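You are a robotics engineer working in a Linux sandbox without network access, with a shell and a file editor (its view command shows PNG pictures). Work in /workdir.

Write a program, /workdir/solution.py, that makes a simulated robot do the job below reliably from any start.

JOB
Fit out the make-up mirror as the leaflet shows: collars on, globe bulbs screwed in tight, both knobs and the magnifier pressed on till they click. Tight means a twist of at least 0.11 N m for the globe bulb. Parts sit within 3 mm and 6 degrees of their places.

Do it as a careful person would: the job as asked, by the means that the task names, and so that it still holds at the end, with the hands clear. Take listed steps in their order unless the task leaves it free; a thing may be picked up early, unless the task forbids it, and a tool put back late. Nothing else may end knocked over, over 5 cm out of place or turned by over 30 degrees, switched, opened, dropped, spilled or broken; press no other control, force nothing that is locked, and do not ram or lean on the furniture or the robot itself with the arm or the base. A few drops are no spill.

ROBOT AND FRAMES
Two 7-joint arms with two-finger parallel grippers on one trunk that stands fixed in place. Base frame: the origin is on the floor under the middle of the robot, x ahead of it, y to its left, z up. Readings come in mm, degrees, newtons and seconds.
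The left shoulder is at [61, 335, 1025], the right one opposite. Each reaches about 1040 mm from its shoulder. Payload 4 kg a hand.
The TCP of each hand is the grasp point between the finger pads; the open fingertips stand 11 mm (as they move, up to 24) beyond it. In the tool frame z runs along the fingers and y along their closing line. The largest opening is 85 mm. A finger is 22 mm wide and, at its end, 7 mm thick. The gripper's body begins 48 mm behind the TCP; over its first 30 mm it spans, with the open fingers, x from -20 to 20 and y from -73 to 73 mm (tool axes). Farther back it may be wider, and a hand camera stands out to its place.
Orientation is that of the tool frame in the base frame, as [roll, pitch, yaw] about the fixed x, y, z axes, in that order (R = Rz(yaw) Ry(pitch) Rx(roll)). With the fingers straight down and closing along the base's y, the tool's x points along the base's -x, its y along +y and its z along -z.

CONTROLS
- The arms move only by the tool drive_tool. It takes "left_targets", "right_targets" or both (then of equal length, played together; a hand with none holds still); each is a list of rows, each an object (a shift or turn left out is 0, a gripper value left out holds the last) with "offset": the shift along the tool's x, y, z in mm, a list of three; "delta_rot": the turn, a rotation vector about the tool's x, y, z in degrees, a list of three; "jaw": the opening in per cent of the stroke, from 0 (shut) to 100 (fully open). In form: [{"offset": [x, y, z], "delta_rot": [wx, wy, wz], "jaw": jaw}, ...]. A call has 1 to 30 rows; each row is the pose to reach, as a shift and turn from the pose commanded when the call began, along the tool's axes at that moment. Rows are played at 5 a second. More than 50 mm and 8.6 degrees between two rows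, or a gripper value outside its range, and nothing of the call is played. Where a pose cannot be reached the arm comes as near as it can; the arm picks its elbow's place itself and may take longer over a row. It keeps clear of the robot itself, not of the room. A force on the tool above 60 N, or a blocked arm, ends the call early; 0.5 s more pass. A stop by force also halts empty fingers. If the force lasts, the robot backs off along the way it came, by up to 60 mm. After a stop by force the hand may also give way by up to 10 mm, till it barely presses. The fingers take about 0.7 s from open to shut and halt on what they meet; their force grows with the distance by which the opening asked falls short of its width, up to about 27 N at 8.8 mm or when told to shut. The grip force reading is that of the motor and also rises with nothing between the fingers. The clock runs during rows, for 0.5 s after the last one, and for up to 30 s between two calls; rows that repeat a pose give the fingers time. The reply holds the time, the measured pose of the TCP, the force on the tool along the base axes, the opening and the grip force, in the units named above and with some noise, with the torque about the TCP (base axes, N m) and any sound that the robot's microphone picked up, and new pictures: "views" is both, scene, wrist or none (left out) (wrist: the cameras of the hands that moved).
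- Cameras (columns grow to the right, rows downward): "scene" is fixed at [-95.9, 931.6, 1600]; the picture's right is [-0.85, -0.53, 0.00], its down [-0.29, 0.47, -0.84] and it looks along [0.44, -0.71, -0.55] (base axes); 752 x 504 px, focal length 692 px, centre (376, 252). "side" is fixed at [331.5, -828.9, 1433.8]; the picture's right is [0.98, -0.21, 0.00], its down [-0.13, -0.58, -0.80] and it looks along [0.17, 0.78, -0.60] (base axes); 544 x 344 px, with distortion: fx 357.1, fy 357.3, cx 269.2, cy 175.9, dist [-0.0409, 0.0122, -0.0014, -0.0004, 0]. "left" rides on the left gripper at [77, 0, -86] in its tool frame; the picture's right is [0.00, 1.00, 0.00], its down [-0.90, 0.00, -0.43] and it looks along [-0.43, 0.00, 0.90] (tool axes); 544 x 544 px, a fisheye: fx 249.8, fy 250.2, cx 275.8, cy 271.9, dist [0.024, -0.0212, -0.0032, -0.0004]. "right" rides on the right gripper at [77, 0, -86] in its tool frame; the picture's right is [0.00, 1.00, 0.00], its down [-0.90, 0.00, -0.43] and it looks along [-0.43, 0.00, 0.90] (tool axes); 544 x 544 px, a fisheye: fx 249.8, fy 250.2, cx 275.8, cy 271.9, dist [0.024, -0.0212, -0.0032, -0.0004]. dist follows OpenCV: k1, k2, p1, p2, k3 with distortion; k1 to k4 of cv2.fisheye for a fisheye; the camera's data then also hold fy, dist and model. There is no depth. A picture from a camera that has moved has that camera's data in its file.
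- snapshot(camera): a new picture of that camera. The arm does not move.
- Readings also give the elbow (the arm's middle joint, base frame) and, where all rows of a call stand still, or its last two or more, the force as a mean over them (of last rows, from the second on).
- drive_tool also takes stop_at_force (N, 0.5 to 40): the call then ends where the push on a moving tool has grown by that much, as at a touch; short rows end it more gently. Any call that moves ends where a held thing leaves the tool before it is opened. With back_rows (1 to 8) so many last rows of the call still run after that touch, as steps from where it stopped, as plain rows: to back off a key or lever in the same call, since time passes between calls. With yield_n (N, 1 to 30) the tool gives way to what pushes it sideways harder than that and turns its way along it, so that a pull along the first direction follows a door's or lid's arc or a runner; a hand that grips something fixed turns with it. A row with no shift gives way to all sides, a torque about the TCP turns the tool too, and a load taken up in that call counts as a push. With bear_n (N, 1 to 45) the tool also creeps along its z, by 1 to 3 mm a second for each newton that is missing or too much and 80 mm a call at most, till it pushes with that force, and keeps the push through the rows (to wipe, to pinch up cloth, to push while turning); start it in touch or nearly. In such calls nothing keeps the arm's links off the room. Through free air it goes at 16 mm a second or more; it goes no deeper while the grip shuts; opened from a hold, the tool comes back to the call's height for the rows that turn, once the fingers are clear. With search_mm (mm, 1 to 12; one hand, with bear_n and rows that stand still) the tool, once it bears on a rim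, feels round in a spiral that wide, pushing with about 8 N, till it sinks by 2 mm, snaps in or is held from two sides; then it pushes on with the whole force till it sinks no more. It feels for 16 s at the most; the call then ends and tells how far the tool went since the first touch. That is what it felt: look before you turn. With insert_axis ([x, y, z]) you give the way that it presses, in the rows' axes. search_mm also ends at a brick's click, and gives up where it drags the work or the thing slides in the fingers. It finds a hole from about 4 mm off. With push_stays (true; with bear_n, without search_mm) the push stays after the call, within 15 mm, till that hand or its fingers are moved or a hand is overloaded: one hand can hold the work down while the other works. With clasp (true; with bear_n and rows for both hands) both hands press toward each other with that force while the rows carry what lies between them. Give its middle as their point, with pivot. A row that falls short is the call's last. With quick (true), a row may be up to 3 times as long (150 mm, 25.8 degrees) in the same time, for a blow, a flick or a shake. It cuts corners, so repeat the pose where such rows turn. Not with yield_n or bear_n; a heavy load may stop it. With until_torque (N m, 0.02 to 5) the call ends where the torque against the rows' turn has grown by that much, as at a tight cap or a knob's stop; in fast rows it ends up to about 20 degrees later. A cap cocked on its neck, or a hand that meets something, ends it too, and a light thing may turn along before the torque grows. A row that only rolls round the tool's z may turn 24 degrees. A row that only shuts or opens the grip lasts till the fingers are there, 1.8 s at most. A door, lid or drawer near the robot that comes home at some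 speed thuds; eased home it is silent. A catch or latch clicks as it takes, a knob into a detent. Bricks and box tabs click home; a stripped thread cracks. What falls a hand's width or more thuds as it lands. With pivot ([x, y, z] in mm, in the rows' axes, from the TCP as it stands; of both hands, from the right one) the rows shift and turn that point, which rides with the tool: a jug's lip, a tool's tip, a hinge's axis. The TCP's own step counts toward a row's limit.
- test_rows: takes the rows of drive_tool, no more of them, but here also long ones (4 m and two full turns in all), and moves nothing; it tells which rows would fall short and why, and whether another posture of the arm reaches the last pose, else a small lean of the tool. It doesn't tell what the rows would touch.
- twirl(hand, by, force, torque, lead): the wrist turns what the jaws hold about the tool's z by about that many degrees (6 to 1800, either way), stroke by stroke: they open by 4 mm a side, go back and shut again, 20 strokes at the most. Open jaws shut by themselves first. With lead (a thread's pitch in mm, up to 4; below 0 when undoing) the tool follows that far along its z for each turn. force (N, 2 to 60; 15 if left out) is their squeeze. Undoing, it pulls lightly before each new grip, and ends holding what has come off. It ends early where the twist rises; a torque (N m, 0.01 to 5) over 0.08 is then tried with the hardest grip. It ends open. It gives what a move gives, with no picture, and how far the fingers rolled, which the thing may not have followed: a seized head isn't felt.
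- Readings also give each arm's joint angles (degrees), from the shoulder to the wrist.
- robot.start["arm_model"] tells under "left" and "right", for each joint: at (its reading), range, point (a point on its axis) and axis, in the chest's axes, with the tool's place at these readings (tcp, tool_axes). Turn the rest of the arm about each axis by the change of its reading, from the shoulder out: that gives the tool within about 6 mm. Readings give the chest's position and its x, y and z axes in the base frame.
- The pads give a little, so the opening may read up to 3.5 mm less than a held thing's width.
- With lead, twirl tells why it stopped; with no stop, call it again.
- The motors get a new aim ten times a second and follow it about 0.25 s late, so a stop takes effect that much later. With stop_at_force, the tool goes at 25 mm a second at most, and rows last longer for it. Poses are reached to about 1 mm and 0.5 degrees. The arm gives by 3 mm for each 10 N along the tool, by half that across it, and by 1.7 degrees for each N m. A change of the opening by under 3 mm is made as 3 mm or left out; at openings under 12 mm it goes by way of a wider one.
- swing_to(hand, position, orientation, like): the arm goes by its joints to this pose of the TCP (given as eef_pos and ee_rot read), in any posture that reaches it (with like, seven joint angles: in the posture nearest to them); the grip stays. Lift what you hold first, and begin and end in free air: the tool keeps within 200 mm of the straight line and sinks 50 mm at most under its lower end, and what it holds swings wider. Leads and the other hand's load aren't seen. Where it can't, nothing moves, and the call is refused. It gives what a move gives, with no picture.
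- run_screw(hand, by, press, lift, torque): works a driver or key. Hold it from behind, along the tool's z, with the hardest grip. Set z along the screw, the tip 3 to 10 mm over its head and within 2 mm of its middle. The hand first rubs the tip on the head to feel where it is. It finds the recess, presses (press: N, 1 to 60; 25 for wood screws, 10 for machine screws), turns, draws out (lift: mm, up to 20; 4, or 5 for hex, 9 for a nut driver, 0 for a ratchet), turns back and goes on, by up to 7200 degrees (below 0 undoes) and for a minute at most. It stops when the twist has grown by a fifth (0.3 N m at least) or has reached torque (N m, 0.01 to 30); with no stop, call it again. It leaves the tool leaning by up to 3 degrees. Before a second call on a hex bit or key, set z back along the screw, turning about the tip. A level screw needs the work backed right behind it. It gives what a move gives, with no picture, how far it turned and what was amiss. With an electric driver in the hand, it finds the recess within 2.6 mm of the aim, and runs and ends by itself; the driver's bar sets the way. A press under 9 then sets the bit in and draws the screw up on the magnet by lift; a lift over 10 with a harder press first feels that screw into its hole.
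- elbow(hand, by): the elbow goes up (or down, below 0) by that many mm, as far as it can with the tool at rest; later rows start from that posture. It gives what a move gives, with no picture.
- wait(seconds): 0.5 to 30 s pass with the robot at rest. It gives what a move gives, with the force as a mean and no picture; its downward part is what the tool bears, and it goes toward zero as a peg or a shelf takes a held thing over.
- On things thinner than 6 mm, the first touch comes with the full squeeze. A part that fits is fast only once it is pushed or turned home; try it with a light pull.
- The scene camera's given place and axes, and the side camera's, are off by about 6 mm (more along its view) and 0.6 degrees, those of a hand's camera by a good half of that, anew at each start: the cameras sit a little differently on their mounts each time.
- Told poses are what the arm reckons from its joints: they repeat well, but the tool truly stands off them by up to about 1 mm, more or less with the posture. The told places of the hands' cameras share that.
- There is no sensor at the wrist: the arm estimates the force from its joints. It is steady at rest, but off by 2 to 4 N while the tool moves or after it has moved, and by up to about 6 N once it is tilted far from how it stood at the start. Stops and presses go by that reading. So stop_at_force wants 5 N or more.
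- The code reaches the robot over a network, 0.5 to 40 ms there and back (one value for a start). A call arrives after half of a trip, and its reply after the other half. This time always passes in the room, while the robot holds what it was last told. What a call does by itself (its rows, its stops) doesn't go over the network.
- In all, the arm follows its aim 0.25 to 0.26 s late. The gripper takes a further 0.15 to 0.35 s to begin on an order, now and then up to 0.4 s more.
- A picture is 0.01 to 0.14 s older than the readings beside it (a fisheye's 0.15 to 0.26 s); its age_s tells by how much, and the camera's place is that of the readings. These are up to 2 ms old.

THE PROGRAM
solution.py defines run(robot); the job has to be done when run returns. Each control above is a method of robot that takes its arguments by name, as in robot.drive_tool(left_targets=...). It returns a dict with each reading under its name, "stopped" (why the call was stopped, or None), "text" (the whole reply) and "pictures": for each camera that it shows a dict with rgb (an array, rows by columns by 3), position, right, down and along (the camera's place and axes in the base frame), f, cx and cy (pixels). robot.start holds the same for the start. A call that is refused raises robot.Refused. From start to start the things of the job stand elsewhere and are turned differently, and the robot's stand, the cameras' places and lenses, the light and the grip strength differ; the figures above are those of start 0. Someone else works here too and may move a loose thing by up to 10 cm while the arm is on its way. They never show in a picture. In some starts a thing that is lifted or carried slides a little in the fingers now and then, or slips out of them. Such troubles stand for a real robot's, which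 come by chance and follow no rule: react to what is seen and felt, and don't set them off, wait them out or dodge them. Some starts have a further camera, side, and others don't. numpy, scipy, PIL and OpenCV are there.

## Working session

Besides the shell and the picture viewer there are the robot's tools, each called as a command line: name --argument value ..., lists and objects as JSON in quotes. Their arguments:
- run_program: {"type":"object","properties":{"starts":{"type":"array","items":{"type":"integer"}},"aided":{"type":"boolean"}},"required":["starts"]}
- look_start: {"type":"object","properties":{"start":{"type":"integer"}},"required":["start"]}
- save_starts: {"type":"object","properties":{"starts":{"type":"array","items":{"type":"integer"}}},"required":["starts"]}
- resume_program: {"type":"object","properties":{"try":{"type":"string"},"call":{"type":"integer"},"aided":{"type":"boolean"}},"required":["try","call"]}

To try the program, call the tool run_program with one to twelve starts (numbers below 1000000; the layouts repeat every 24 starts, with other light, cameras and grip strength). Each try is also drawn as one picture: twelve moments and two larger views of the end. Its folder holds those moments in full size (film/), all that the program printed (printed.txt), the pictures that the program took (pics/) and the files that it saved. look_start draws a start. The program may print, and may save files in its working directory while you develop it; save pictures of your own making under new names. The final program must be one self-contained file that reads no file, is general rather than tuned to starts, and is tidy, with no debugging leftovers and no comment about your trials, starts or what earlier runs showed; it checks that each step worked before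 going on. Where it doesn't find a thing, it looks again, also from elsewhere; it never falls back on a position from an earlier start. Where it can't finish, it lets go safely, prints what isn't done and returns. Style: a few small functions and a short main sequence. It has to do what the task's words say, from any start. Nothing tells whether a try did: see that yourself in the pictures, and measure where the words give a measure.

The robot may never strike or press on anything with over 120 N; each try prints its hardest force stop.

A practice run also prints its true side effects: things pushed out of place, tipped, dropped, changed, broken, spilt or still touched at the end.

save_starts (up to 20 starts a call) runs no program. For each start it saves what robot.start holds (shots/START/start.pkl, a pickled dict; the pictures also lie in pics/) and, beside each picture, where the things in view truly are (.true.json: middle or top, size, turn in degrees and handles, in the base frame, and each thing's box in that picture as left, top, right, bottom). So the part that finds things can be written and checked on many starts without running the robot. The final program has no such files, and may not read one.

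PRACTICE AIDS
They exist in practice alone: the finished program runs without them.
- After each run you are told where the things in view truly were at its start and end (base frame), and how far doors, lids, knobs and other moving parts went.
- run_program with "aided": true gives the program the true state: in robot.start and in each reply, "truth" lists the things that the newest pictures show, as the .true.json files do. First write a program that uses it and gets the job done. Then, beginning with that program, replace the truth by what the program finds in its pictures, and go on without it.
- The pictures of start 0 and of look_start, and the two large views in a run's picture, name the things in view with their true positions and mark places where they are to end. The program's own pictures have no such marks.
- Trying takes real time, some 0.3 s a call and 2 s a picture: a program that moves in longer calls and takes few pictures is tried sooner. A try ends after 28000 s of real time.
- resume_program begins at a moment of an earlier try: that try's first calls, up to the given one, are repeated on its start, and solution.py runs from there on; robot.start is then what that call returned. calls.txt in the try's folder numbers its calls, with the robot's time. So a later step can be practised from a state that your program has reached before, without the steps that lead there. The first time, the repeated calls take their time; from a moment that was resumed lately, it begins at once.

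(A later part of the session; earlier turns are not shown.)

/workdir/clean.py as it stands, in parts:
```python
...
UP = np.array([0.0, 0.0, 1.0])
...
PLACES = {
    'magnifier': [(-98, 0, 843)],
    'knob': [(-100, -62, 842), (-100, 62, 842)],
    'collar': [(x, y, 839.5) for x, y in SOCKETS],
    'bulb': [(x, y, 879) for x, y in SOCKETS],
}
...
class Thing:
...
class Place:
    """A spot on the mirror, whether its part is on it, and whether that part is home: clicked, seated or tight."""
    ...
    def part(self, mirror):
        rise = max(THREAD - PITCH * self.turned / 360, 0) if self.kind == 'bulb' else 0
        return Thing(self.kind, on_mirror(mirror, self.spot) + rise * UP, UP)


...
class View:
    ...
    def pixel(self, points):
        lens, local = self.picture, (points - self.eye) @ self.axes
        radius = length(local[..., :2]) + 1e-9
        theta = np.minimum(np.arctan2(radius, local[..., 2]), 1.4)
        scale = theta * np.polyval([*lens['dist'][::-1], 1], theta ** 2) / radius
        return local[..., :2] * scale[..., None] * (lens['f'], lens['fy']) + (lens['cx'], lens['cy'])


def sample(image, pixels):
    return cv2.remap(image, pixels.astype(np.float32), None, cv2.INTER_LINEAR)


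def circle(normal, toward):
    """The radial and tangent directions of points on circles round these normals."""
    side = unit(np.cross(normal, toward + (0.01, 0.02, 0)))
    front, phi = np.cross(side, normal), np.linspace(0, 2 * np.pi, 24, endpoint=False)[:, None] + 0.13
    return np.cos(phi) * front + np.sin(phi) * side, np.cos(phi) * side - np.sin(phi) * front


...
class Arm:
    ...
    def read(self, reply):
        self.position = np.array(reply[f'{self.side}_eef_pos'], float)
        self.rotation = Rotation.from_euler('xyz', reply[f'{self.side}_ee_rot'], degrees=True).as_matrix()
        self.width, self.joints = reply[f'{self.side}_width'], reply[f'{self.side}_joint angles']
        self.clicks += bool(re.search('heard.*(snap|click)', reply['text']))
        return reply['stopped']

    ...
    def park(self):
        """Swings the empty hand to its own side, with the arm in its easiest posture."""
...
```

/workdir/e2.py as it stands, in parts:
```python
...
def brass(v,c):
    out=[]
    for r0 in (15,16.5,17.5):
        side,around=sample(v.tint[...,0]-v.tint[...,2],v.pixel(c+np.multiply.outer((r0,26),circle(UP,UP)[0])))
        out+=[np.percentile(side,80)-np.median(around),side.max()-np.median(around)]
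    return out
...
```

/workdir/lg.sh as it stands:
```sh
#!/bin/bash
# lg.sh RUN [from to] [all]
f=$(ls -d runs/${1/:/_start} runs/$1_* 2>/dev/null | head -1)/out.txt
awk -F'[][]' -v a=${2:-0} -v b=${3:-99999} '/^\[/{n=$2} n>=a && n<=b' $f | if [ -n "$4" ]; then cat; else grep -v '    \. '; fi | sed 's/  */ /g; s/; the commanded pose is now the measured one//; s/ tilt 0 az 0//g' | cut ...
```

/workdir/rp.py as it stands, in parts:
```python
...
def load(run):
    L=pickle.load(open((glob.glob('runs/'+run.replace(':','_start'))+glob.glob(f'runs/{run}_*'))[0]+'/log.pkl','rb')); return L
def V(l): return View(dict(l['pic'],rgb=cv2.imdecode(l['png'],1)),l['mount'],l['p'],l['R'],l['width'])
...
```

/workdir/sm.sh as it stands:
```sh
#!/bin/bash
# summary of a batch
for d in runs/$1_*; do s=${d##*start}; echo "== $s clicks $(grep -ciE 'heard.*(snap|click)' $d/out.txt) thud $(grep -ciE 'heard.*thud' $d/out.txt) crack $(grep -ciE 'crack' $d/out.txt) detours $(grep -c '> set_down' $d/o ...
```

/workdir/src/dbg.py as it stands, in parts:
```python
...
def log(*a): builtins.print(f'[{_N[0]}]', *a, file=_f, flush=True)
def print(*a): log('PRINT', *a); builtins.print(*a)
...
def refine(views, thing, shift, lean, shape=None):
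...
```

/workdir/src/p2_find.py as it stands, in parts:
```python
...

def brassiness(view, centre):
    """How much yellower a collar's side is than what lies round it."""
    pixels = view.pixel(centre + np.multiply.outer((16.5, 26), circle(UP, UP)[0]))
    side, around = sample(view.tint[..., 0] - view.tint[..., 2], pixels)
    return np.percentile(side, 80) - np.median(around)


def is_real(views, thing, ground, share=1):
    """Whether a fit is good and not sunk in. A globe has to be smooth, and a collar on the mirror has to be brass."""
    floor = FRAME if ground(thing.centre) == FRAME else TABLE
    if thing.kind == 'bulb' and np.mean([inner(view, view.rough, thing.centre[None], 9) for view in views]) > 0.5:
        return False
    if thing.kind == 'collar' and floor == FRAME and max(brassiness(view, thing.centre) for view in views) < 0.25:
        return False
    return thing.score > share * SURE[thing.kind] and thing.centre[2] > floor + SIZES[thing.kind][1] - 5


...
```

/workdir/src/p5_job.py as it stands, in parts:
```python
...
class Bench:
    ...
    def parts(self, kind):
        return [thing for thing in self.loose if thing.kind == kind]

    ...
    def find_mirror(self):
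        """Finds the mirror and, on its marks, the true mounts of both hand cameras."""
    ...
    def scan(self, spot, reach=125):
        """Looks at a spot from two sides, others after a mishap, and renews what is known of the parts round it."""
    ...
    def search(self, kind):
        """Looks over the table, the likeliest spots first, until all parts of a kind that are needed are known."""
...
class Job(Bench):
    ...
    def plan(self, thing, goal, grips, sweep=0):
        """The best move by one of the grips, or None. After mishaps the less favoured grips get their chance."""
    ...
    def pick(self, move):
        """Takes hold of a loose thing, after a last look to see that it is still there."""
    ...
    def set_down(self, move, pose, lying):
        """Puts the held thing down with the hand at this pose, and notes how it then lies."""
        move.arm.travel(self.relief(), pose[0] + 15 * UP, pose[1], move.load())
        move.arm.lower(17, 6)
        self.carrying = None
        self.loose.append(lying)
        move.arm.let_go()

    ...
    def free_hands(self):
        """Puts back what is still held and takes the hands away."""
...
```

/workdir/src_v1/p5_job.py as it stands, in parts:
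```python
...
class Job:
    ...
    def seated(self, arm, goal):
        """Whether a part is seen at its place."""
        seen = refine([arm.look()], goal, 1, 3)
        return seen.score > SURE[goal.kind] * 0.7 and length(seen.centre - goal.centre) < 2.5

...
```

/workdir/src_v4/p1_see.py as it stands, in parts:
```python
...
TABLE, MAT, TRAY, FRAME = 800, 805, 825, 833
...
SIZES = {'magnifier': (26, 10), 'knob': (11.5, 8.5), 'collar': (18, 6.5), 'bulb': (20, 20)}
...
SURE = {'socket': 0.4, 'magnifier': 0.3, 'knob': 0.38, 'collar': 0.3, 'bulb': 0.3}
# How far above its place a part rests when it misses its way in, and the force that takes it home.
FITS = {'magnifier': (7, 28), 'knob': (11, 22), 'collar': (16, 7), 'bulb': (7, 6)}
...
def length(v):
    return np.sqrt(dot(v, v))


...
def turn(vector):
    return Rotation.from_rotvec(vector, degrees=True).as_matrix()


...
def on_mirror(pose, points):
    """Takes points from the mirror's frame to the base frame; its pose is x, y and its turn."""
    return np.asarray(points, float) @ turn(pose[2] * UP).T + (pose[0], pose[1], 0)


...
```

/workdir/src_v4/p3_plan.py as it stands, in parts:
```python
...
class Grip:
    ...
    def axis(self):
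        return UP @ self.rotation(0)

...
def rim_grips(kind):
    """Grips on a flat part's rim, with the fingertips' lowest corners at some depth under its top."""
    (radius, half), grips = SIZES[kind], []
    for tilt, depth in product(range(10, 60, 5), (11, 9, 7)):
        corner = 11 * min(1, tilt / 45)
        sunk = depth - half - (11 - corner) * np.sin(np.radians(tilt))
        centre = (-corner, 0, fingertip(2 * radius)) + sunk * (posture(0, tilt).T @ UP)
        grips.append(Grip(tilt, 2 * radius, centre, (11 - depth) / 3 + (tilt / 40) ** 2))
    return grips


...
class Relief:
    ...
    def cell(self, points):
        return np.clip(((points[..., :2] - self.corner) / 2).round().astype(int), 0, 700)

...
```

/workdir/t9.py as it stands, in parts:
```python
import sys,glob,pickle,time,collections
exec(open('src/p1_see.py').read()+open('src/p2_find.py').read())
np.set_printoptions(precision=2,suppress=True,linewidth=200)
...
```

run_program --starts '[30,46,1000,2001,3002,4003,5004,6005,7006,8007,9008,10009]' --aided false

```text
start 30: the program ran to its end; ended at 1802 s after 1136 calls; force stops 0; side effects: none; picture: runs/026_start30/film.png
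truly, at the start (base frame, mm): make-up mirror middle [625.0, -30.0, 827.0], turned -90.0 degrees; brass collar middle [515.0, 185.0, 811.0], turned -90.0 degrees; brass collar middle [515.0, 250.0, 811.0], turned -90.0 degrees; brass collar middle [580.0, 185.0, 811.0], turned -90.0 degrees; brass collar middle [580.0, 250.0, 811.0], turned -90.0 degrees; brass collar middle [663.0, 156.0, 811.0], turned 23.0 degrees; brass collar middle [663.0, 247.0, 811.0], turned 67.0 degrees; globe bulb middle [523.0, -269.0, 841.0], turned -90.0 degrees; globe bulb middle [585.0, -269.0, 841.0], turned -90.0 degrees; globe bulb middle [647.0, -269.0, 841.0], turned -90.0 degrees; globe bulb middle [523.0, -331.0, 841.0], turned -90.0 degrees; globe bulb middle [519.0, -406.0, 822.0], turned 135.0 degrees; globe bulb middle [653.0, -472.0, 817.0], turned -74.0 degrees; dimmer knob middle [491.0, 323.0, 814.0], turned -49.0 degrees; dimmer knob middle [642.0, 327.0, 814.0], turned 139.0 degrees; spot magnifier middle [582.0, 320.0, 815.0], turned -90.0 degrees
truly, at the end (base frame, mm): make-up mirror middle [627.0, -32.0, 827.0], turned -90.0 degrees; brass collar middle [572.0, 87.0, 839.0], turned -100.0 degrees; brass collar middle [572.0, -150.0, 839.0], turned -118.0 degrees; brass collar middle [648.0, 86.0, 839.0], turned -92.0 degrees; brass collar middle [646.0, -149.0, 839.0], turned -120.0 degrees; brass collar middle [723.0, 86.0, 839.0], turned -2.0 degrees; brass collar middle [721.0, -150.0, 839.0], turned 37.0 degrees; globe bulb middle [572.0, 87.0, 867.0], turned 92.0 degrees; globe bulb middle [647.0, 86.0, 867.0], turned 123.0 degrees; globe bulb middle [722.0, 86.0, 867.0], turned 113.0 degrees; globe bulb middle [721.0, -150.0, 867.0], turned 115.0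 degrees; globe bulb middle [646.0, -150.0, 867.0], turned 29.0 degrees; globe bulb middle [571.0, -149.0, 867.0], turned -152.0 degrees; dimmer knob middle [527.0, -93.0, 842.0], turned -139.0 degrees; dimmer knob middle [527.0, 31.0, 842.0], turned 53.0 degrees; spot magnifier middle [529.0, -31.0, 843.0], turned -130.0 degrees

start 46: the program ran to its end; ended at 1743 s after 1069 calls; force stops 0; side effects: none; picture: runs/026_start46/film.png
truly, at the start (base frame, mm): make-up mirror middle [675.0, 70.0, 827.0], turned -90.0 degrees; brass collar middle [565.0, 285.0, 811.0], turned -90.0 degrees; brass collar middle [565.0, 350.0, 811.0], turned -90.0 degrees; brass collar middle [663.0, 296.0, 811.0], turned -81.0 degrees; brass collar middle [615.0, 359.0, 811.0], turned 93.0 degrees; brass collar middle [724.0, 259.0, 811.0], turned 22.0 degrees; brass collar middle [695.0, 350.0, 811.0], turned -90.0 degrees; globe bulb middle [573.0, -169.0, 841.0], turned -90.0 degrees; globe bulb middle [635.0, -169.0, 841.0], turned -90.0 degrees; globe bulb middle [697.0, -169.0, 841.0], turned -90.0 degrees; globe bulb middle [629.0, -279.0, 821.0], turned -32.0 degrees; globe bulb middle [716.0, -302.0, 822.0], turned -138.0 degrees; globe bulb middle [527.0, -326.0, 818.0], turned -178.0 degrees; dimmer knob middle [521.0, 439.0, 814.0], turned -124.0 degrees; dimmer knob middle [705.0, 420.0, 814.0], turned -90.0 degrees; spot magnifier middle [597.0, 425.0, 815.0], turned 110.0 degrees
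truly, at the end (base frame, mm): make-up mirror middle [676.0, 69.0, 827.0], turned -90.0 degrees; brass collar middle [622.0, 187.0, 839.0], turned -90.0 degrees; brass collar middle [622.0, -49.0, 839.0], turned -120.0 degrees; brass collar middle [697.0, 187.0, 839.0], turned -90.0 degrees; brass collar middle [696.0, -49.0, 839.0], turned 63.0 degrees; brass collar middle [771.0, 187.0, 839.0], turned 63.0 degrees; brass collar middle [771.0, -48.0, 839.0], turned -120.0 degrees; globe bulb middle [621.0, 187.0, 867.0], turned 114.0 degrees; globe bulb middle [696.0, 187.0, 867.0], turned 115.0 degrees; globe bulb middle [771.0, 187.0, 867.0], turned 133.0 degrees; globe bulb middle [696.0, -49.0, 867.0], turned 97.0 degrees; globe bulb middle [771.0, -49.0, 867.0], turned 37.0 degrees; globe bulb middle [621.0, -49.0, 867.0], turned 75.0 degrees; dimmer knob middle [576.0, 131.0, 842.0], turned -125.0 degrees; dimmer knob middle [576.0, 7.0, 842.0], turned -142.0 degrees; spot magnifier middle [578.0, 69.0, 843.0], turned 69.0 degrees

start 1000: the program ran to its end; ended at 1714 s after 1049 calls; force stops 0; side effects: none; picture: runs/026_start1000/film.png
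truly, at the start (base frame, mm): make-up mirror middle [625.0, 20.0, 827.0], turned -90.0 degrees; brass collar middle [515.0, 235.0, 811.0], turned -90.0 degrees; brass collar middle [515.0, 300.0, 811.0], turned -90.0 degrees; brass collar middle [580.0, 235.0, 811.0], turned -90.0 degrees; brass collar middle [580.0, 300.0, 811.0], turned -90.0 degrees; brass collar middle [645.0, 208.0, 811.0], turned -112.0 degrees; brass collar middle [658.0, 422.0, 810.0], turned -151.0 degrees; globe bulb middle [523.0, -219.0, 841.0], turned -90.0 degrees; globe bulb middle [585.0, -219.0, 841.0], turned -90.0 degrees; globe bulb middle [647.0, -219.0, 841.0], turned -90.0 degrees; globe bulb middle [523.0, -281.0, 841.0], turned -90.0 degrees; globe bulb middle [522.0, -337.0, 821.0], turned 161.0 degrees; globe bulb middle [598.0, -356.0, 821.0], turned -159.0 degrees; dimmer knob middle [514.0, 422.0, 812.0], turned 156.0 degrees; dimmer knob middle [655.0, 338.0, 814.0], turned -156.0 degrees; spot magnifier middle [581.0, 394.0, 815.0], turned -168.0 degrees
truly, at the end (base frame, mm): make-up mirror middle [626.0, 17.0, 827.0], turned -90.0 degrees; brass collar middle [571.0, 135.0, 839.0], turned -99.0 degrees; brass collar middle [645.0, -101.0, 839.0], turned -131.0 degrees; brass collar middle [646.0, 135.0, 839.0], turned -99.0 degrees; brass collar middle [720.0, -101.0, 839.0], turned -120.0 degrees; brass collar middle [721.0, 134.0, 839.0], turned -71.0 degrees; brass collar middle [570.0, -101.0, 839.0], turned 156.0 degrees; globe bulb middle [571.0, 135.0, 867.0], turned 92.0 degrees; globe bulb middle [646.0, 135.0, 867.0], turned 123.0 degrees; globe bulb middle [721.0, 135.0, 867.0], turned 123.0 degrees; globe bulb middle [720.0, -101.0, 867.0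], turned 102.0 degrees; globe bulb middle [570.0, -101.0, 867.0], turned 33.0 degrees; globe bulb middle [645.0, -101.0, 867.0], turned 62.0 degrees; dimmer knob middle [526.0, 80.0, 842.0], turned 78.0 degrees; dimmer knob middle [525.0, -44.0, 842.0], turned 124.0 degrees; spot magnifier middle [528.0, 18.0, 843.0], turned 152.0 degrees

start 2001: the program ran to its end; ended at 1777 s after 1080 calls; force stops 0; side effects: none; picture: runs/026_start2001/film.png
truly, at the start (base frame, mm): make-up mirror middle [625.0, 70.0, 827.0], turned -90.0 degrees; brass collar middle [515.0, 285.0, 811.0], turned -90.0 degrees; brass collar middle [512.0, 364.0, 811.0], turned 165.0 degrees; brass collar middle [579.0, 307.0, 811.0], turned 148.0 degrees; brass collar middle [652.0, 472.0, 810.0], turned 42.0 degrees; brass collar middle [682.0, 270.0, 811.0], turned -54.0 degrees; brass collar middle [654.0, 357.0, 811.0], turned 167.0 degrees; globe bulb middle [487.0, -124.0, 821.0], turned -175.0 degrees; globe bulb middle [585.0, -169.0, 841.0], turned -90.0 degrees; globe bulb middle [654.0, -120.0, 826.0], turned 90.0 degrees; globe bulb middle [577.0, -303.0, 822.0], turned -75.0 degrees; globe bulb middle [585.0, -231.0, 841.0], turned -90.0 degrees; globe bulb middle [706.0, -297.0, 822.0], turned -39.0 degrees; dimmer knob middle [477.0, 419.0, 814.0], turned -114.0 degrees; dimmer knob middle [655.0, 420.0, 814.0], turned -90.0 degrees; spot magnifier middle [582.0, 420.0, 815.0], turned -90.0 degrees
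truly, at the end (base frame, mm): make-up mirror middle [627.0, 69.0, 827.0], turned -90.0 degrees; brass collar middle [573.0, 187.0, 839.0], turned -98.0 degrees; brass collar middle [648.0, -49.0, 839.0], turned 135.0 degrees; brass collar middle [647.0, 187.0, 839.0], turned 138.0 degrees; brass collar middle [572.0, -49.0, 839.0], turned -7.0 degrees; brass collar middle [723.0, 187.0, 839.0], turned -54.0 degrees; brass collar middle [722.0, -49.0, 839.0], turned 135.0 degrees; globe bulb middle [572.0, 187.0, 867.0], turned 54.0 degrees; globe bulb middle [722.0, 187.0, 867.0], turned 133.0 degrees; globe bulb middle [572.0, -49.0, 867.0], turned 39.0 degrees; globe bulb middle [647.0, -49.0, 867.0], turned -54.0 degrees; globe bulb middle [647.0, 187.0, 867.0], turned 121.0 degrees; globe bulb middle [722.0, -49.0, 867.0], turned -99.0 degrees; dimmer knob middle [527.0, 7.0, 842.0], turned 147.0 degrees; dimmer knob middle [527.0, 131.0, 842.0], turned 169.0 degrees; spot magnifier middle [529.0, 69.0, 843.0], turned -130.0 degrees

start 3002: the program ran to its end; ended at 1779 s after 1054 calls; force stops 0; side effects: none; picture: runs/026_start3002/film.png
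truly, at the start (base frame, mm): make-up mirror middle [673.0, -74.0, 827.0], turned -90.0 degrees; brass collar middle [562.0, 141.0, 811.0], turned -90.0 degrees; brass collar middle [562.0, 206.0, 811.0], turned -90.0 degrees; brass collar middle [627.0, 141.0, 811.0], turned -90.0 degrees; brass collar middle [627.0, 206.0, 811.0], turned -90.0 degrees; brass collar middle [692.0, 141.0, 811.0], turned -90.0 degrees; brass collar middle [692.0, 206.0, 811.0], turned -90.0 degrees; globe bulb middle [571.0, -313.0, 841.0], turned -90.0 degrees; globe bulb middle [633.0, -313.0, 841.0], turned -90.0 degrees; globe bulb middle [695.0, -313.0, 841.0], turned -90.0 degrees; globe bulb middle [530.0, -423.0, 820.0], turned 166.0 degrees; globe bulb middle [654.0, -452.0, 822.0], turned 23.0 degrees; globe bulb middle [695.0, -375.0, 841.0], turned -90.0 degrees; dimmer knob middle [626.0, 326.0, 812.0], turned -81.0 degrees; dimmer knob middle [708.0, 290.0, 814.0], turned 43.0 degrees; spot magnifier middle [629.0, 276.0, 815.0], turned -90.0 degrees
truly, at the end (base frame, mm): make-up mirror middle [672.0, -74.0, 827.0], turned -90.0 degrees; brass collar middle [616.0, 43.0, 839.0], turned -101.0 degrees; brass collar middle [618.0, -193.0, 839.0], turned -118.0 degrees; brass collar middle [691.0, 44.0, 839.0], turned -92.0 degrees; brass collar middle [693.0, -192.0, 839.0], turned -118.0 degrees; brass collar middle [766.0, 44.0, 839.0], turned -95.0 degrees; brass collar middle [768.0, -191.0, 839.0], turned -118.0 degrees; globe bulb middle [617.0, 43.0, 867.0], turned 124.0 degrees; globe bulb middle [691.0, 44.0, 867.0], turned 124.0 degrees; globe bulb middle [766.0, 44.0, 867.0], turned 123.0 degrees; globe bulb middle [618.0, -193.0, 867.0], turned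 8.0 degrees; globe bulb middle [693.0, -192.0, 867.0], turned -4.0 degrees; globe bulb middle [768.0, -192.0, 867.0], turned 104.0 degrees; dimmer knob middle [572.0, -13.0, 842.0], turned -128.0 degrees; dimmer knob middle [573.0, -137.0, 842.0], turned -50.0 degrees; spot magnifier middle [574.0, -75.0, 843.0], turned -87.0 degrees

start 4003: the program ran to its end; ended at 1746 s after 1043 calls; force stops 0; side effects: none; picture: runs/026_start4003/film.png
truly, at the start (base frame, mm): make-up mirror middle [725.0, -80.0, 827.0], turned -90.0 degrees; brass collar middle [615.0, 135.0, 811.0], turned -90.0 degrees; brass collar middle [615.0, 200.0, 811.0], turned -90.0 degrees; brass collar middle [671.0, 120.0, 811.0], turned -53.0 degrees; brass collar middle [680.0, 200.0, 811.0], turned -90.0 degrees; brass collar middle [745.0, 135.0, 811.0], turned -90.0 degrees; brass collar middle [745.0, 200.0, 811.0], turned -90.0 degrees; globe bulb middle [623.0, -319.0, 841.0], turned -90.0 degrees; globe bulb middle [685.0, -319.0, 841.0], turned -90.0 degrees; globe bulb middle [747.0, -319.0, 841.0], turned -90.0 degrees; globe bulb middle [652.0, -455.0, 821.0], turned -163.0 degrees; globe bulb middle [775.0, -459.0, 821.0], turned -30.0 degrees; globe bulb middle [747.0, -381.0, 841.0], turned -90.0 degrees; dimmer knob middle [592.0, 320.0, 812.0], turned -146.0 degrees; dimmer knob middle [715.0, 313.0, 814.0], turned -134.0 degrees; spot magnifier middle [658.0, 270.0, 815.0], turned 93.0 degrees
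truly, at the end (base frame, mm): make-up mirror middle [727.0, -81.0, 827.0], turned -90.0 degrees; brass collar middle [672.0, 37.0, 839.0], turned -100.0 degrees; brass collar middle [672.0, -200.0, 839.0], turned -120.0 degrees; brass collar middle [747.0, 36.0, 839.0], turned -53.0 degrees; brass collar middle [748.0, -199.0, 839.0], turned -119.0 degrees; brass collar middle [822.0, 36.0, 839.0], turned -91.0 degrees; brass collar middle [822.0, -200.0, 839.0], turned -119.0 degrees; globe bulb middle [672.0, 37.0, 867.0], turned 124.0 degrees; globe bulb middle [747.0, 37.0, 867.0], turned 124.0 degrees; globe bulb middle [822.0, 37.0, 867.0], turned 153.0 degrees; globe bulb middle [672.0, -199.0, 867.0], turned -31.0 degrees; globe bulb middle [747.0, -199.0, 867.0], turned 120.0 degrees; globe bulb middle [822.0, -199.0, 867.0], turned 103.0 degrees; dimmer knob middle [627.0, -143.0, 842.0], turned 136.0 degrees; dimmer knob middle [627.0, -19.0, 842.0], turned 165.0 degrees; spot magnifier middle [629.0, -81.0, 843.0], turned 64.0 degrees

start 5004: the program ran to its end; ended at 1852 s after 1124 calls; force stops 0; side effects: none; picture: runs/026_start5004/film.png
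truly, at the start (base frame, mm): make-up mirror middle [625.0, -80.0, 827.0], turned -90.0 degrees; brass collar middle [515.0, 135.0, 811.0], turned -90.0 degrees; brass collar middle [515.0, 200.0, 811.0], turned -90.0 degrees; brass collar middle [580.0, 107.0, 811.0], turned 69.0 degrees; brass collar middle [580.0, 200.0, 811.0], turned -90.0 degrees; brass collar middle [648.0, 114.0, 811.0], turned 95.0 degrees; brass collar middle [676.0, 184.0, 811.0], turned -156.0 degrees; globe bulb middle [523.0, -319.0, 841.0], turned -90.0 degrees; globe bulb middle [585.0, -319.0, 841.0], turned -90.0 degrees; globe bulb middle [647.0, -319.0, 841.0], turned -90.0 degrees; globe bulb middle [661.0, -478.0, 819.0], turned -77.0 degrees; globe bulb middle [508.0, -431.0, 827.0], turned -29.0 degrees; globe bulb middle [478.0, -523.0, 817.0], turned 127.0 degrees; dimmer knob middle [487.0, 295.0, 814.0], turned -47.0 degrees; dimmer knob middle [655.0, 270.0, 814.0], turned -90.0 degrees; spot magnifier middle [582.0, 270.0, 815.0], turned -90.0 degrees
truly, at the end (base frame, mm): make-up mirror middle [626.0, -81.0, 827.0], turned -90.0 degrees; brass collar middle [571.0, 38.0, 839.0], turned -100.0 degrees; brass collar middle [571.0, -199.0, 839.0], turned -121.0 degrees; brass collar middle [646.0, 37.0, 839.0], turned 100.0 degrees; brass collar middle [645.0, -199.0, 839.0], turned -120.0 degrees; brass collar middle [722.0, 37.0, 839.0], turned 94.0 degrees; brass collar middle [720.0, -199.0, 839.0], turned -178.0 degrees; globe bulb middle [571.0, 37.0, 867.0], turned 131.0 degrees; globe bulb middle [646.0, 37.0, 867.0], turned 124.0 degrees; globe bulb middle [721.0, 37.0, 867.0], turned 136.0 degrees; globe bulb middle [721.0, -199.0, 867.0], turned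 42.0 degrees; globe bulb middle [646.0, -199.0, 867.0], turned -11.0 degrees; globe bulb middle [571.0, -199.0, 867.0], turned 28.0 degrees; dimmer knob middle [526.0, -18.0, 842.0], turned -132.0 degrees; dimmer knob middle [526.0, -142.0, 842.0], turned -169.0 degrees; spot magnifier middle [528.0, -80.0, 843.0], turned -121.0 degrees

start 6005: the program ran to its end; ended at 1990 s after 1204 calls; force stops 0; side effects: none; picture: runs/026_start6005/film.png
truly, at the start (base frame, mm): make-up mirror middle [675.0, -30.0, 827.0], turned -90.0 degrees; brass collar middle [565.0, 185.0, 811.0], turned -90.0 degrees; brass collar middle [565.0, 250.0, 811.0], turned -90.0 degrees; brass collar middle [622.0, 195.0, 811.0], turned -170.0 degrees; brass collar middle [630.0, 250.0, 811.0], turned -90.0 degrees; brass collar middle [730.0, 225.0, 811.0], turned -176.0 degrees; brass collar middle [633.0, 368.0, 811.0], turned 126.0 degrees; globe bulb middle [573.0, -269.0, 841.0], turned -90.0 degrees; globe bulb middle [635.0, -269.0, 841.0], turned -90.0 degrees; globe bulb middle [708.0, -222.0, 827.0], turned 22.0 degrees; globe bulb middle [721.0, -409.0, 822.0], turned 148.0 degrees; globe bulb middle [579.0, -468.0, 817.0], turned -20.0 degrees; globe bulb middle [697.0, -331.0, 841.0], turned -90.0 degrees; dimmer knob middle [539.0, 298.0, 814.0], turned 134.0 degrees; dimmer knob middle [740.0, 270.0, 814.0], turned -9.0 degrees; spot magnifier middle [720.0, 341.0, 815.0], turned -167.0 degrees
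truly, at the end (base frame, mm): make-up mirror middle [674.0, -29.0, 827.0], turned -90.0 degrees; brass collar middle [619.0, 89.0, 839.0], turned -93.0 degrees; brass collar middle [694.0, -146.0, 839.0], turned -116.0 degrees; brass collar middle [693.0, 89.0, 839.0], turned -139.0 degrees; brass collar middle [769.0, -147.0, 839.0], turned -105.0 degrees; brass collar middle [769.0, 89.0, 839.0], turned 174.0 degrees; brass collar middle [619.0, -147.0, 839.0], turned 86.0 degrees; globe bulb middle [694.0, 89.0, 867.0], turned 112.0 degrees; globe bulb middle [769.0, 89.0, 867.0], turned 114.0 degrees; globe bulb middle [619.0, -147.0, 867.0], turned 62.0 degrees; globe bulb middle [769.0, -147.0, 867.0], turned -4.0 degrees; globe bulb middle [694.0, -147.0, 867.0], turned -159.0 degrees; globe bulb middle [619.0, 89.0, 867.0], turned 125.0 degrees; dimmer knob middle [574.0, -91.0, 842.0], turned 64.0 degrees; dimmer knob middle [574.0, 33.0, 842.0], turned -39.0 degrees; spot magnifier middle [576.0, -29.0, 843.0], turned 152.0 degrees

start 7006: the program ran to its end; ended at 1795 s after 1085 calls; force stops 0; side effects: none; picture: runs/026_start7006/film.png
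truly, at the start (base frame, mm): make-up mirror middle [675.0, 70.0, 827.0], turned -90.0 degrees; brass collar middle [565.0, 285.0, 811.0], turned -90.0 degrees; brass collar middle [565.0, 350.0, 811.0], turned -90.0 degrees; brass collar middle [663.0, 296.0, 811.0], turned -81.0 degrees; brass collar middle [615.0, 359.0, 811.0], turned 93.0 degrees; brass collar middle [724.0, 259.0, 811.0], turned 22.0 degrees; brass collar middle [695.0, 350.0, 811.0], turned -90.0 degrees; globe bulb middle [573.0, -169.0, 841.0], turned -90.0 degrees; globe bulb middle [635.0, -169.0, 841.0], turned -90.0 degrees; globe bulb middle [697.0, -169.0, 841.0], turned -90.0 degrees; globe bulb middle [629.0, -279.0, 821.0], turned -32.0 degrees; globe bulb middle [716.0, -302.0, 822.0], turned -138.0 degrees; globe bulb middle [527.0, -326.0, 818.0], turned -178.0 degrees; dimmer knob middle [521.0, 439.0, 814.0], turned -124.0 degrees; dimmer knob middle [705.0, 420.0, 814.0], turned -90.0 degrees; spot magnifier middle [597.0, 425.0, 815.0], turned 110.0 degrees
truly, at the end (base frame, mm): make-up mirror middle [675.0, 72.0, 827.0], turned -90.0 degrees; brass collar middle [620.0, 191.0, 839.0], turned -89.0 degrees; brass collar middle [622.0, -45.0, 839.0], turned -120.0 degrees; brass collar middle [694.0, 191.0, 839.0], turned -90.0 degrees; brass collar middle [696.0, -45.0, 839.0], turned 63.0 degrees; brass collar middle [769.0, 191.0, 839.0], turned 72.0 degrees; brass collar middle [772.0, -44.0, 839.0], turned -119.0 degrees; globe bulb middle [620.0, 190.0, 867.0], turned 114.0 degrees; globe bulb middle [695.0, 191.0, 867.0], turned 114.0 degrees; globe bulb middle [770.0, 191.0, 867.0], turned 133.0 degrees; globe bulb middle [696.0, -45.0, 867.0], turned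 -32.0 degrees; globe bulb middle [771.0, -45.0, 867.0], turned 38.0 degrees; globe bulb middle [621.0, -46.0, 867.0], turned 76.0 degrees; dimmer knob middle [575.0, 134.0, 842.0], turned -145.0 degrees; dimmer knob middle [576.0, 10.0, 842.0], turned -110.0 degrees; spot magnifier middle [577.0, 72.0, 843.0], turned 69.0 degrees

start 8007: the program ran to its end; ended at 1814 s after 1125 calls; force stops 0; side effects: none; picture: runs/026_start8007/film.png
truly, at the start (base frame, mm): make-up mirror middle [675.0, -80.0, 827.0], turned -90.0 degrees; brass collar middle [563.0, 124.0, 811.0], turned 90.0 degrees; brass collar middle [565.0, 200.0, 811.0], turned -90.0 degrees; brass collar middle [630.0, 135.0, 811.0], turned -90.0 degrees; brass collar middle [630.0, 200.0, 811.0], turned -90.0 degrees; brass collar middle [695.0, 135.0, 811.0], turned -90.0 degrees; brass collar middle [711.0, 214.0, 811.0], turned 177.0 degrees; globe bulb middle [573.0, -319.0, 841.0], turned -90.0 degrees; globe bulb middle [635.0, -319.0, 841.0], turned -90.0 degrees; globe bulb middle [697.0, -319.0, 841.0], turned -90.0 degrees; globe bulb middle [625.0, -448.0, 822.0], turned 12.0 degrees; globe bulb middle [688.0, -520.0, 817.0], turned -119.0 degrees; globe bulb middle [550.0, -468.0, 819.0], turned -99.0 degrees; dimmer knob middle [544.0, 278.0, 814.0], turned 47.0 degrees; dimmer knob middle [688.0, 310.0, 814.0], turned 102.0 degrees; spot magnifier middle [632.0, 270.0, 815.0], turned -90.0 degrees
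truly, at the end (base frame, mm): make-up mirror middle [675.0, -78.0, 827.0], turned -90.0 degrees; brass collar middle [619.0, 40.0, 839.0], turned 80.0 degrees; brass collar middle [621.0, -196.0, 839.0], turned -117.0 degrees; brass collar middle [695.0, 40.0, 839.0], turned -91.0 degrees; brass collar middle [695.0, -196.0, 839.0], turned -115.0 degrees; brass collar middle [769.0, 41.0, 839.0], turned -93.0 degrees; brass collar middle [771.0, -195.0, 839.0], turned 152.0 degrees; globe bulb middle [620.0, 40.0, 867.0], turned 124.0 degrees; globe bulb middle [695.0, 40.0, 867.0], turned 124.0 degrees; globe bulb middle [770.0, 40.0, 867.0], turned 123.0 degrees; globe bulb middle [770.0, -196.0, 867.0], turned 93.0 degrees; globe bulb middle [620.0, -196.0, 867.0], turned 84.0 degrees; globe bulb middle [695.0, -196.0, 867.0], turned 61.0 degrees; dimmer knob middle [575.0, -141.0, 842.0], turned -3.0 degrees; dimmer knob middle [575.0, -17.0, 842.0], turned 69.0 degrees; spot magnifier middle [577.0, -78.0, 843.0], turned -120.0 degrees

start 9008: the program ran to its end; ended at 1774 s after 1078 calls; force stops 0; side effects: none; picture: runs/026_start9008/film.png
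truly, at the start (base frame, mm): make-up mirror middle [625.0, -30.0, 827.0], turned -90.0 degrees; brass collar middle [554.0, 194.0, 811.0], turned 179.0 degrees; brass collar middle [515.0, 250.0, 811.0], turned -90.0 degrees; brass collar middle [614.0, 181.0, 811.0], turned 156.0 degrees; brass collar middle [580.0, 250.0, 811.0], turned -90.0 degrees; brass collar middle [671.0, 198.0, 811.0], turned 5.0 degrees; brass collar middle [657.0, 303.0, 811.0], turned 30.0 degrees; globe bulb middle [500.0, -202.0, 821.0], turned 94.0 degrees; globe bulb middle [585.0, -269.0, 841.0], turned -90.0 degrees; globe bulb middle [647.0, -269.0, 841.0], turned -90.0 degrees; globe bulb middle [495.0, -388.0, 825.0], turned -58.0 degrees; globe bulb middle [564.0, -391.0, 822.0], turned -135.0 degrees; globe bulb middle [715.0, -316.0, 822.0], turned 25.0 degrees; dimmer knob middle [507.0, 305.0, 814.0], turned -9.0 degrees; dimmer knob middle [691.0, 360.0, 814.0], turned 54.0 degrees; spot magnifier middle [573.0, 332.0, 815.0], turned 155.0 degrees
truly, at the end (base frame, mm): make-up mirror middle [626.0, -32.0, 827.0], turned -90.0 degrees; brass collar middle [572.0, 85.0, 839.0], turned 167.0 degrees; brass collar middle [645.0, -151.0, 839.0], turned -119.0 degrees; brass collar middle [647.0, 85.0, 839.0], turned 156.0 degrees; brass collar middle [720.0, -151.0, 839.0], turned -116.0 degrees; brass collar middle [722.0, 85.0, 839.0], turned -6.0 degrees; brass collar middle [571.0, -151.0, 839.0], turned -10.0 degrees; globe bulb middle [571.0, -150.0, 867.0], turned -70.0 degrees; globe bulb middle [647.0, 85.0, 867.0], turned 122.0 degrees; globe bulb middle [722.0, 85.0, 867.0], turned 110.0 degrees; globe bulb middle [646.0, -151.0, 867.0], turned 3.0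 degrees; globe bulb middle [721.0, -151.0, 867.0], turned 36.0 degrees; globe bulb middle [572.0, 86.0, 867.0], turned -47.0 degrees; dimmer knob middle [526.0, -94.0, 842.0], turned -89.0 degrees; dimmer knob middle [527.0, 30.0, 842.0], turned -7.0 degrees; spot magnifier middle [528.0, -32.0, 843.0], turned 114.0 degrees

start 10009: the program ran to its end; ended at 1847 s after 1098 calls; force stops 0; side effects: none; picture: runs/026_start10009/film.png
truly, at the start (base frame, mm): make-up mirror middle [725.0, -80.0, 827.0], turned -90.0 degrees; brass collar middle [615.0, 135.0, 811.0], turned -90.0 degrees; brass collar middle [615.0, 200.0, 811.0], turned -90.0 degrees; brass collar middle [680.0, 135.0, 811.0], turned -90.0 degrees; brass collar middle [673.0, 190.0, 811.0], turned 92.0 degrees; brass collar middle [759.0, 112.0, 811.0], turned -35.0 degrees; brass collar middle [745.0, 200.0, 811.0], turned -90.0 degrees; globe bulb middle [667.0, -259.0, 822.0], turned 127.0 degrees; globe bulb middle [685.0, -319.0, 841.0], turned -90.0 degrees; globe bulb middle [747.0, -319.0, 841.0], turned -90.0 degrees; globe bulb middle [707.0, -490.0, 817.0], turned -149.0 degrees; globe bulb middle [685.0, -381.0, 841.0], turned -90.0 degrees; globe bulb middle [653.0, -447.0, 822.0], turned 10.0 degrees; dimmer knob middle [768.0, 324.0, 811.0], turned -8.0 degrees; dimmer knob middle [755.0, 270.0, 814.0], turned -90.0 degrees; spot magnifier middle [682.0, 270.0, 815.0], turned -90.0 degrees
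truly, at the end (base frame, mm): make-up mirror middle [728.0, -81.0, 827.0], turned -90.0 degrees; brass collar middle [673.0, 37.0, 839.0], turned -101.0 degrees; brass collar middle [674.0, -199.0, 839.0], turned -119.0 degrees; brass collar middle [748.0, 37.0, 839.0], turned -80.0 degrees; brass collar middle [748.0, -198.0, 839.0], turned 63.0 degrees; brass collar middle [823.0, 37.0, 839.0], turned -34.0 degrees; brass collar middle [824.0, -199.0, 839.0], turned -120.0 degrees; globe bulb middle [673.0, -199.0, 867.0], turned -39.0 degrees; globe bulb middle [748.0, 37.0, 867.0], turned 166.0 degrees; globe bulb middle [823.0, 37.0, 867.0], turned 123.0 degrees; globe bulb middle [748.0, -199.0, 867.0], turned 95.0 degrees; globe bulb middle [673.0, 37.0, 867.0], turned 123.0 degrees; globe bulb middle [823.0, -199.0, 867.0], turned -8.0 degrees; dimmer knob middle [628.0, -19.0, 842.0], turned -68.0 degrees; dimmer knob middle [628.0, -143.0, 842.0], turned -158.0 degrees; spot magnifier middle [630.0, -81.0, 843.0], turned -120.0 degrees
```

```bash
cd /workdir; ./sm.sh 026
```

```text
== 1000 clicks 3 thud 0 crack 0 detours 0 turned 903 902 907 907 905 903  
== 10009 clicks 3 thud 0 crack 0 detours 1 turned 906 908 903 911 904 903  
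== 2001 clicks 3 thud 0 crack 0 detours 1 turned 903 916 911 904 903 903  
== 30 clicks 3 thud 0 crack 0 detours 0 turned 905 904 916 907 902 904  
     [170] TROUBLE the collar is no longer where it was
== 3002 clicks 3 thud 0 crack 0 detours 0 turned 913 909 907 903 911 919  
== 4003 clicks 3 thud 0 crack 0 detours 0 turned 905 902 905 909 906 900  
== 46 clicks 3 thud 0 crack 0 detours 0 turned 905 905 904 908 906 903  
== 5004 clicks 3 thud 0 crack 0 detours 0 turned 909 907 918 902 901 903  
     [133] TROUBLE the knob is not in the fingers
== 6005 clicks 3 thud 0 crack 0 detours 1 turned 908 904 908 908 914 903  
     [72] TROUBLE the magnifier is no longer where it was
     [125] TROUBLE the magnifier is no longer where it was
== 7006 clicks 3 thud 0 crack 0 detours 0 turned 914 906 904 900 899 899  
== 8007 clicks 3 thud 0 crack 0 detours 0 turned 910 908 904 928 912 911  
     [135] TROUBLE the left hand was stopped (stopped in row 4 (left hand): the held thing left the tool; the comma
== 9008 clicks 3 thud 0 crack 0 detours 1 turned 910 906 902 904 908 904  
```

```bash
cd /workdir; for x in "8007 122 200" "6005 55 170" "5004 122 165"; do set -- $x; echo == $1; W=150 ./lg.sh 026:$1 $2 $3 | grep -vE 'register|free_hands|<collar|> scan|> complete' ; done; W=170 ./lg.sh 026:8007 133 136 all | sed 's/ q \[[^]]*\]//' | grep drive
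```

```text
== 8007
[125] < scan pic 19 
 <knob [688.7 311.3 814.5] s 0.63>
[125] > pick (<knob [688.7 311.3 814.5] s 0.63>, left, <grip tilt 10 w 23.0 c 1.4>, R(lean 10 to 0 yaw 0), R(lean 10 to -40 yaw -40))
[130] refine pick pic [21] <knob [688.5 311.5 814.5] s 0.66> moved [-0.2 0.2 0. ] 0.0 
[135] TROUBLE the left hand was stopped (stopped in row 4 (left hand): the held thing left the tool)
[135] > recover knob(-100, 62)
[164] < scan pic 25 
 <knob [669. 265.4 813.1] s 0.59>
[175] < scan pic 27 
[175] > put_on knob(-100, 62)
[185] < scan pic 29 
 <knob [667.8 265.2 815. ] s 0.62>
[185] > pick (<knob [667.8 265.2 815. ] s 0.62>, left, <grip tilt 10 w 23.0 c 0.8>, R(lean 10 to -10 yaw -10), R(lean 10 to -40 yaw -40))
[190] refine pick pic [31] <knob [668.4 265.6 815. ] s 0.68> moved [0.6 0.3 0. ] 0.0 
[197] refine slip pic [32] <knob [541.9 12.7 855.7] tilt 4 az 109 s 0.49> moved [ 0.4 0.2 -1.5] 4.3 
== 6005
[58] < scan pic 9 
 <knob [740.3 270.1 814.4] s 0.56> 
 <magnifier [721.5 342.3 812. ] tilt 8 az -127 s 0.56>
[67] < scan pic 11 
 <magnifier [720.6 341.2 815. ] s 0.54> 
 <knob [740.5 270.1 813.5] s 0.53>
[67] > pick (<magnifier [720.6 341.2 815. ] s 0.54>, left, <grip tilt 15 w 52 c 0.1>, R(lean 15 to 0 yaw 0), R(lean 15 to -40 yaw -40))
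[72] refine pick pic [13] <magnifier [722. 340.6 815. ] s -0.04> moved [ 1.4 -0.6 0. ] 0.0 
[72] TROUBLE the magnifier is no longer where it was
[72] > recover magnifier(-98, 0)
[100] < scan pic 17 
 <knob [740.4 269.9 813.2] s 0.54> 
 <magnifier [777.3 318.6 813.5] tilt 11 az 167 s 0.49>
[111] < scan pic 19 
 <magnifier [573. -30.3 838.3] tilt 13 az -101 s 0.48>
[111] > put_on magnifier(-98, 0)
[120] < scan pic 21 
 <magnifier [566.3 -26.1 849.3] s 0.34>
[120] > pick (<magnifier [566.3 -26.1 849.3] s 0.34>, right, <grip tilt 15 w 52 c 0.4>, R(lean 15 to 30 yaw 30), R(lean 15 to 30 yaw 30))
[125] refine pick pic [23] <magnifier [580.7 -25.9 849.3] s 0.54> moved [14.5 0.2 0. ] 0.0 
[125] TROUBLE the magnifier is no longer where it was
[125] > recover magnifier(-98, 0)
[156] < scan pic 27
[166] < scan pic 29
[166] > put_on magnifier(-98, 0)
== 5004
[125] < scan pic 19 
 <knob [487.2 295.5 814.2] s 0.65> 
[125] > pick (<knob [487.2 295.5 814.2] s 0.65>, left, <grip tilt 15 w 23.0 c 0.8>, R(lean 15 to -10 yaw -10), R(lean 15 to -90 yaw -90))
[130] refine pick pic [21] <knob [487.2 295.2 814.2] s 0.64> moved [ 0. -0.3 0. ] 0.0 
[133] TROUBLE the knob is not in the fingers
[133] > recover knob(-100, 62)
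[160] < scan pic 25 
 <knob [559.3 284.8 813.7] s 0.58>
[133] . drive l 1 t 203.8 [686.8, 311.4, 842.0] w 23.2 F [-1.2 -0.7 -0.4] Mz -0.01
[134] . drive l 2 t 204.8 [686.9, 311.5, 884.1] w 23.2 F [-0.5 -0.8 -1.1] Mz 0.04
[135] . drive l 9 t 206.1 [631.9, 197.1, 883.7] w 0.0 F [-1.5 -0.6 -0.8] Mz 0.03 !! stopped in row 4 (left hand): the held thing left the tool
[136] . drive l 1 t 206.8 [631.8, 197.1, 883.6] w 0.0 F [-1.6 -0.7 -0.8] Mz 0.0
```

```bash
cd /workdir; cat > e5.py <<'EOF'
from rp import *
import re
def pink(v,t):
    out=[]
    for r0,z in ((24.5,10),(25,5),(24,0)):
        side,around=sample(v.tint@np.float32((1,-2,1)),v.pixel(t.centre+z*t.axis+np.multiply.outer((r0,40),circle(t.axis,UP)[0])))
        out+=[np.percentile(side,80)-np.median(around),np.percentile(side,80)]
    return out
bare=[];seated=[];loose=[];sc=[]
for d in sorted(glob.glob('runs/02[456]_*')):
    L=pickle.load(open(d+'/log.pkl','rb')); t=open(d+'/out.txt').read()
    m=re.search(r'> inspect left magnifier.*?register \[(\d+)\] \[(.*?)\]',t,re.S); pose=np.array(m[2].split(),float)
    P=Place('magnifier',PLACES['magnifier'][0]).part(pose); v=V(L[int(m[1])]); s=refine([v],P,(0.4,0.4,2),0); seated.append(pink(v,s))
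    for i in (2,4,6):
        v=V(dict(L[i],mount=[l for l in L if l['side']==L[i]['side']][-1]['mount'])); s=refine([v],P,(2,2,4),12); bare.append(pink(v,s)); sc.append(s.score)
    for l in L[7:20]:
        f=[Thing(k,c,a) for k,c,a in l['fits'] if k=='magnifier' and c[2]<820]
        if f: v=V(l); loose+=[pink(v,c) for c in f]
np.set_printoptions(precision=2)
for n,x in (('bare',bare),('seated',seated),('loose',loose)): print(n,len(x)); print(np.percentile(x,[0,5,50,95,100],axis=0).T)
print(np.percentile(sc,[0,50,100]))
EOF
python e5.py
```

```text
bare 108
[[-0.12 -0.05  0.02  0.06  0.08]
 [-0.12 -0.02  0.04  0.08  0.08]
 [-0.13 -0.06  0.01  0.06  0.08]
 [-0.13 -0.03  0.03  0.07  0.09]
 [-0.05  0.    0.02  0.07  0.09]
 [-0.04  0.03  0.05  0.08  0.09]]
seated 36
[[0.26 0.26 0.27 0.31 0.34]
 [0.3  0.3  0.32 0.34 0.35]
 [0.3  0.31 0.33 0.37 0.41]
 [0.35 0.36 0.37 0.4  0.41]
 [0.32 0.32 0.34 0.39 0.43]
 [0.36 0.36 0.38 0.41 0.43]]
loose 185
[[-0.02  0.34  0.59  0.65  0.66]
 [-0.25  0.27  0.31  0.37  0.4 ]
 [ 0.    0.38  0.59  0.64  0.65]
 [-0.27  0.27  0.31  0.35  0.38]
 [-0.02  0.37  0.6   0.65  0.66]
 [-0.26  0.28  0.31  0.36  0.39]]
[0.33 0.45 0.55]
```

```bash
cd /workdir; python - <<'EOF'
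p='src/p1_see.py'; s=open(p).read()
s=s.replace('''# How far above its place a part rests''','''# The colours that tell a collar from a bare socket and the magnifier from its bare ring, as weights of R, G and B.
HUES = {'collar': (1, 0, -1), 'magnifier': (1, -2, 1)}
# How far above its place a part rests''')
open(p,'w').write(s)
p='src/p2_find.py'; s=open(p).read()
a=s.index('def brassiness'); b=s.index('def is_real')
s=s[:a]+'''def has_hue(view, thing):
    """Whether a part's side shows more of its colour than what lies round it."""
    radius = SIZES[thing.kind][0]
    pixels = view.pixel(thing.centre + np.multiply.outer((radius - 1.5, 1.5 * radius), circle(thing.axis, UP)[0]))
    side, around = sample(view.tint, pixels) @ HUES[thing.kind]
    return np.percentile(side, 80) > np.median(around) + 0.2


'''+s[b:]
s=s.replace('''A globe has to be smooth, and a collar on the mirror has to be brass."""''','''A globe has to be smooth, a part on the mirror of its own colour."""''')
s=s.replace('''    if thing.kind == 'collar' and floor == FRAME and max(brassiness(view, thing.centre) for view in views) < 0.25:''','''    if thing.kind in HUES and floor == FRAME and not any(has_hue(view, thing) for view in views):''')
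open(p,'w').write(s)
p='src/p3_plan.py'; s=open(p).read()
s=s.replace("product(range(10, 60, 5), (11, 9, 7))","product(range(10, 80, 5), (11, 9, 7))")
open(p,'w').write(s)
EOF
cat > ex11.py <<'EOF'

def _topple(job, rng, kinds):
    done = []
    for kind in kinds:
        job.search(kind) if not done or kind != done[-1].kind else None
        ups = [t for t in job.parts(kind) if t.axis[2] > 0.9 and all(length(t.centre - d.centre) > 25 for d in done)]
        if not ups: continue
        job.scan(ups[0].centre)
        part = min(job.parts(kind), key=lambda t: length(t.centre - ups[0].centre))
        job.loose += [d for d in done if all(length(d.centre - t.centre) > 15 for t in job.loose)]
        relief, move = job.relief(part), None
        for _ in range(400):
            spot = on_mirror(job.mat, (rng.uniform(-130, 70), rng.uniform(190, 480), 0))
            ring = spot + np.vstack([r * circle(UP, UP)[0] for r in (8, 16, 27)]); h = relief.maps[0][tuple(relief.cell(ring).T)]
            if h.max() != h.min() or h.max() > MAT: continue
            goal = Thing(kind, spot + (h[0] + SIZES[kind][0] + 1) * UP, turn(rng.uniform(0, 360) * UP)[:, 0])
            move = job.plan(part, goal, rim_grips(kind)[27::3])
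            if move and move.arm is job.left: break
        if not move: continue
        try:
            job.pick(move); job.set_down(move, move.put, goal)
        except Trouble:
            job.free_hands(); continue
        done.append(goal)
        for k in range(3):
            s = goal.centre + np.r_[rng.uniform(-60, 60, 2), 0] * (k > 0); s[0] = max(s[0], job.mirror[0] - 130)
            job.scan(s); log('SAMPLE', kind, len(_LOG) - 2, goal.centre.tolist(), goal.axis.tolist(), s.tolist(), job.mirror.tolist())
def _run(robot):
    job = Job(robot); job.find_mirror()
    _topple(job, np.random.default_rng(int(abs(job.mirror.sum()) * 1000)), ('knob', 'knob', 'collar', 'collar'))
    for arm in job.arms: arm.park()
    log('TOPPLED')
EOF
./mk.sh ex11.py
```

```text
1032 clean.py
```

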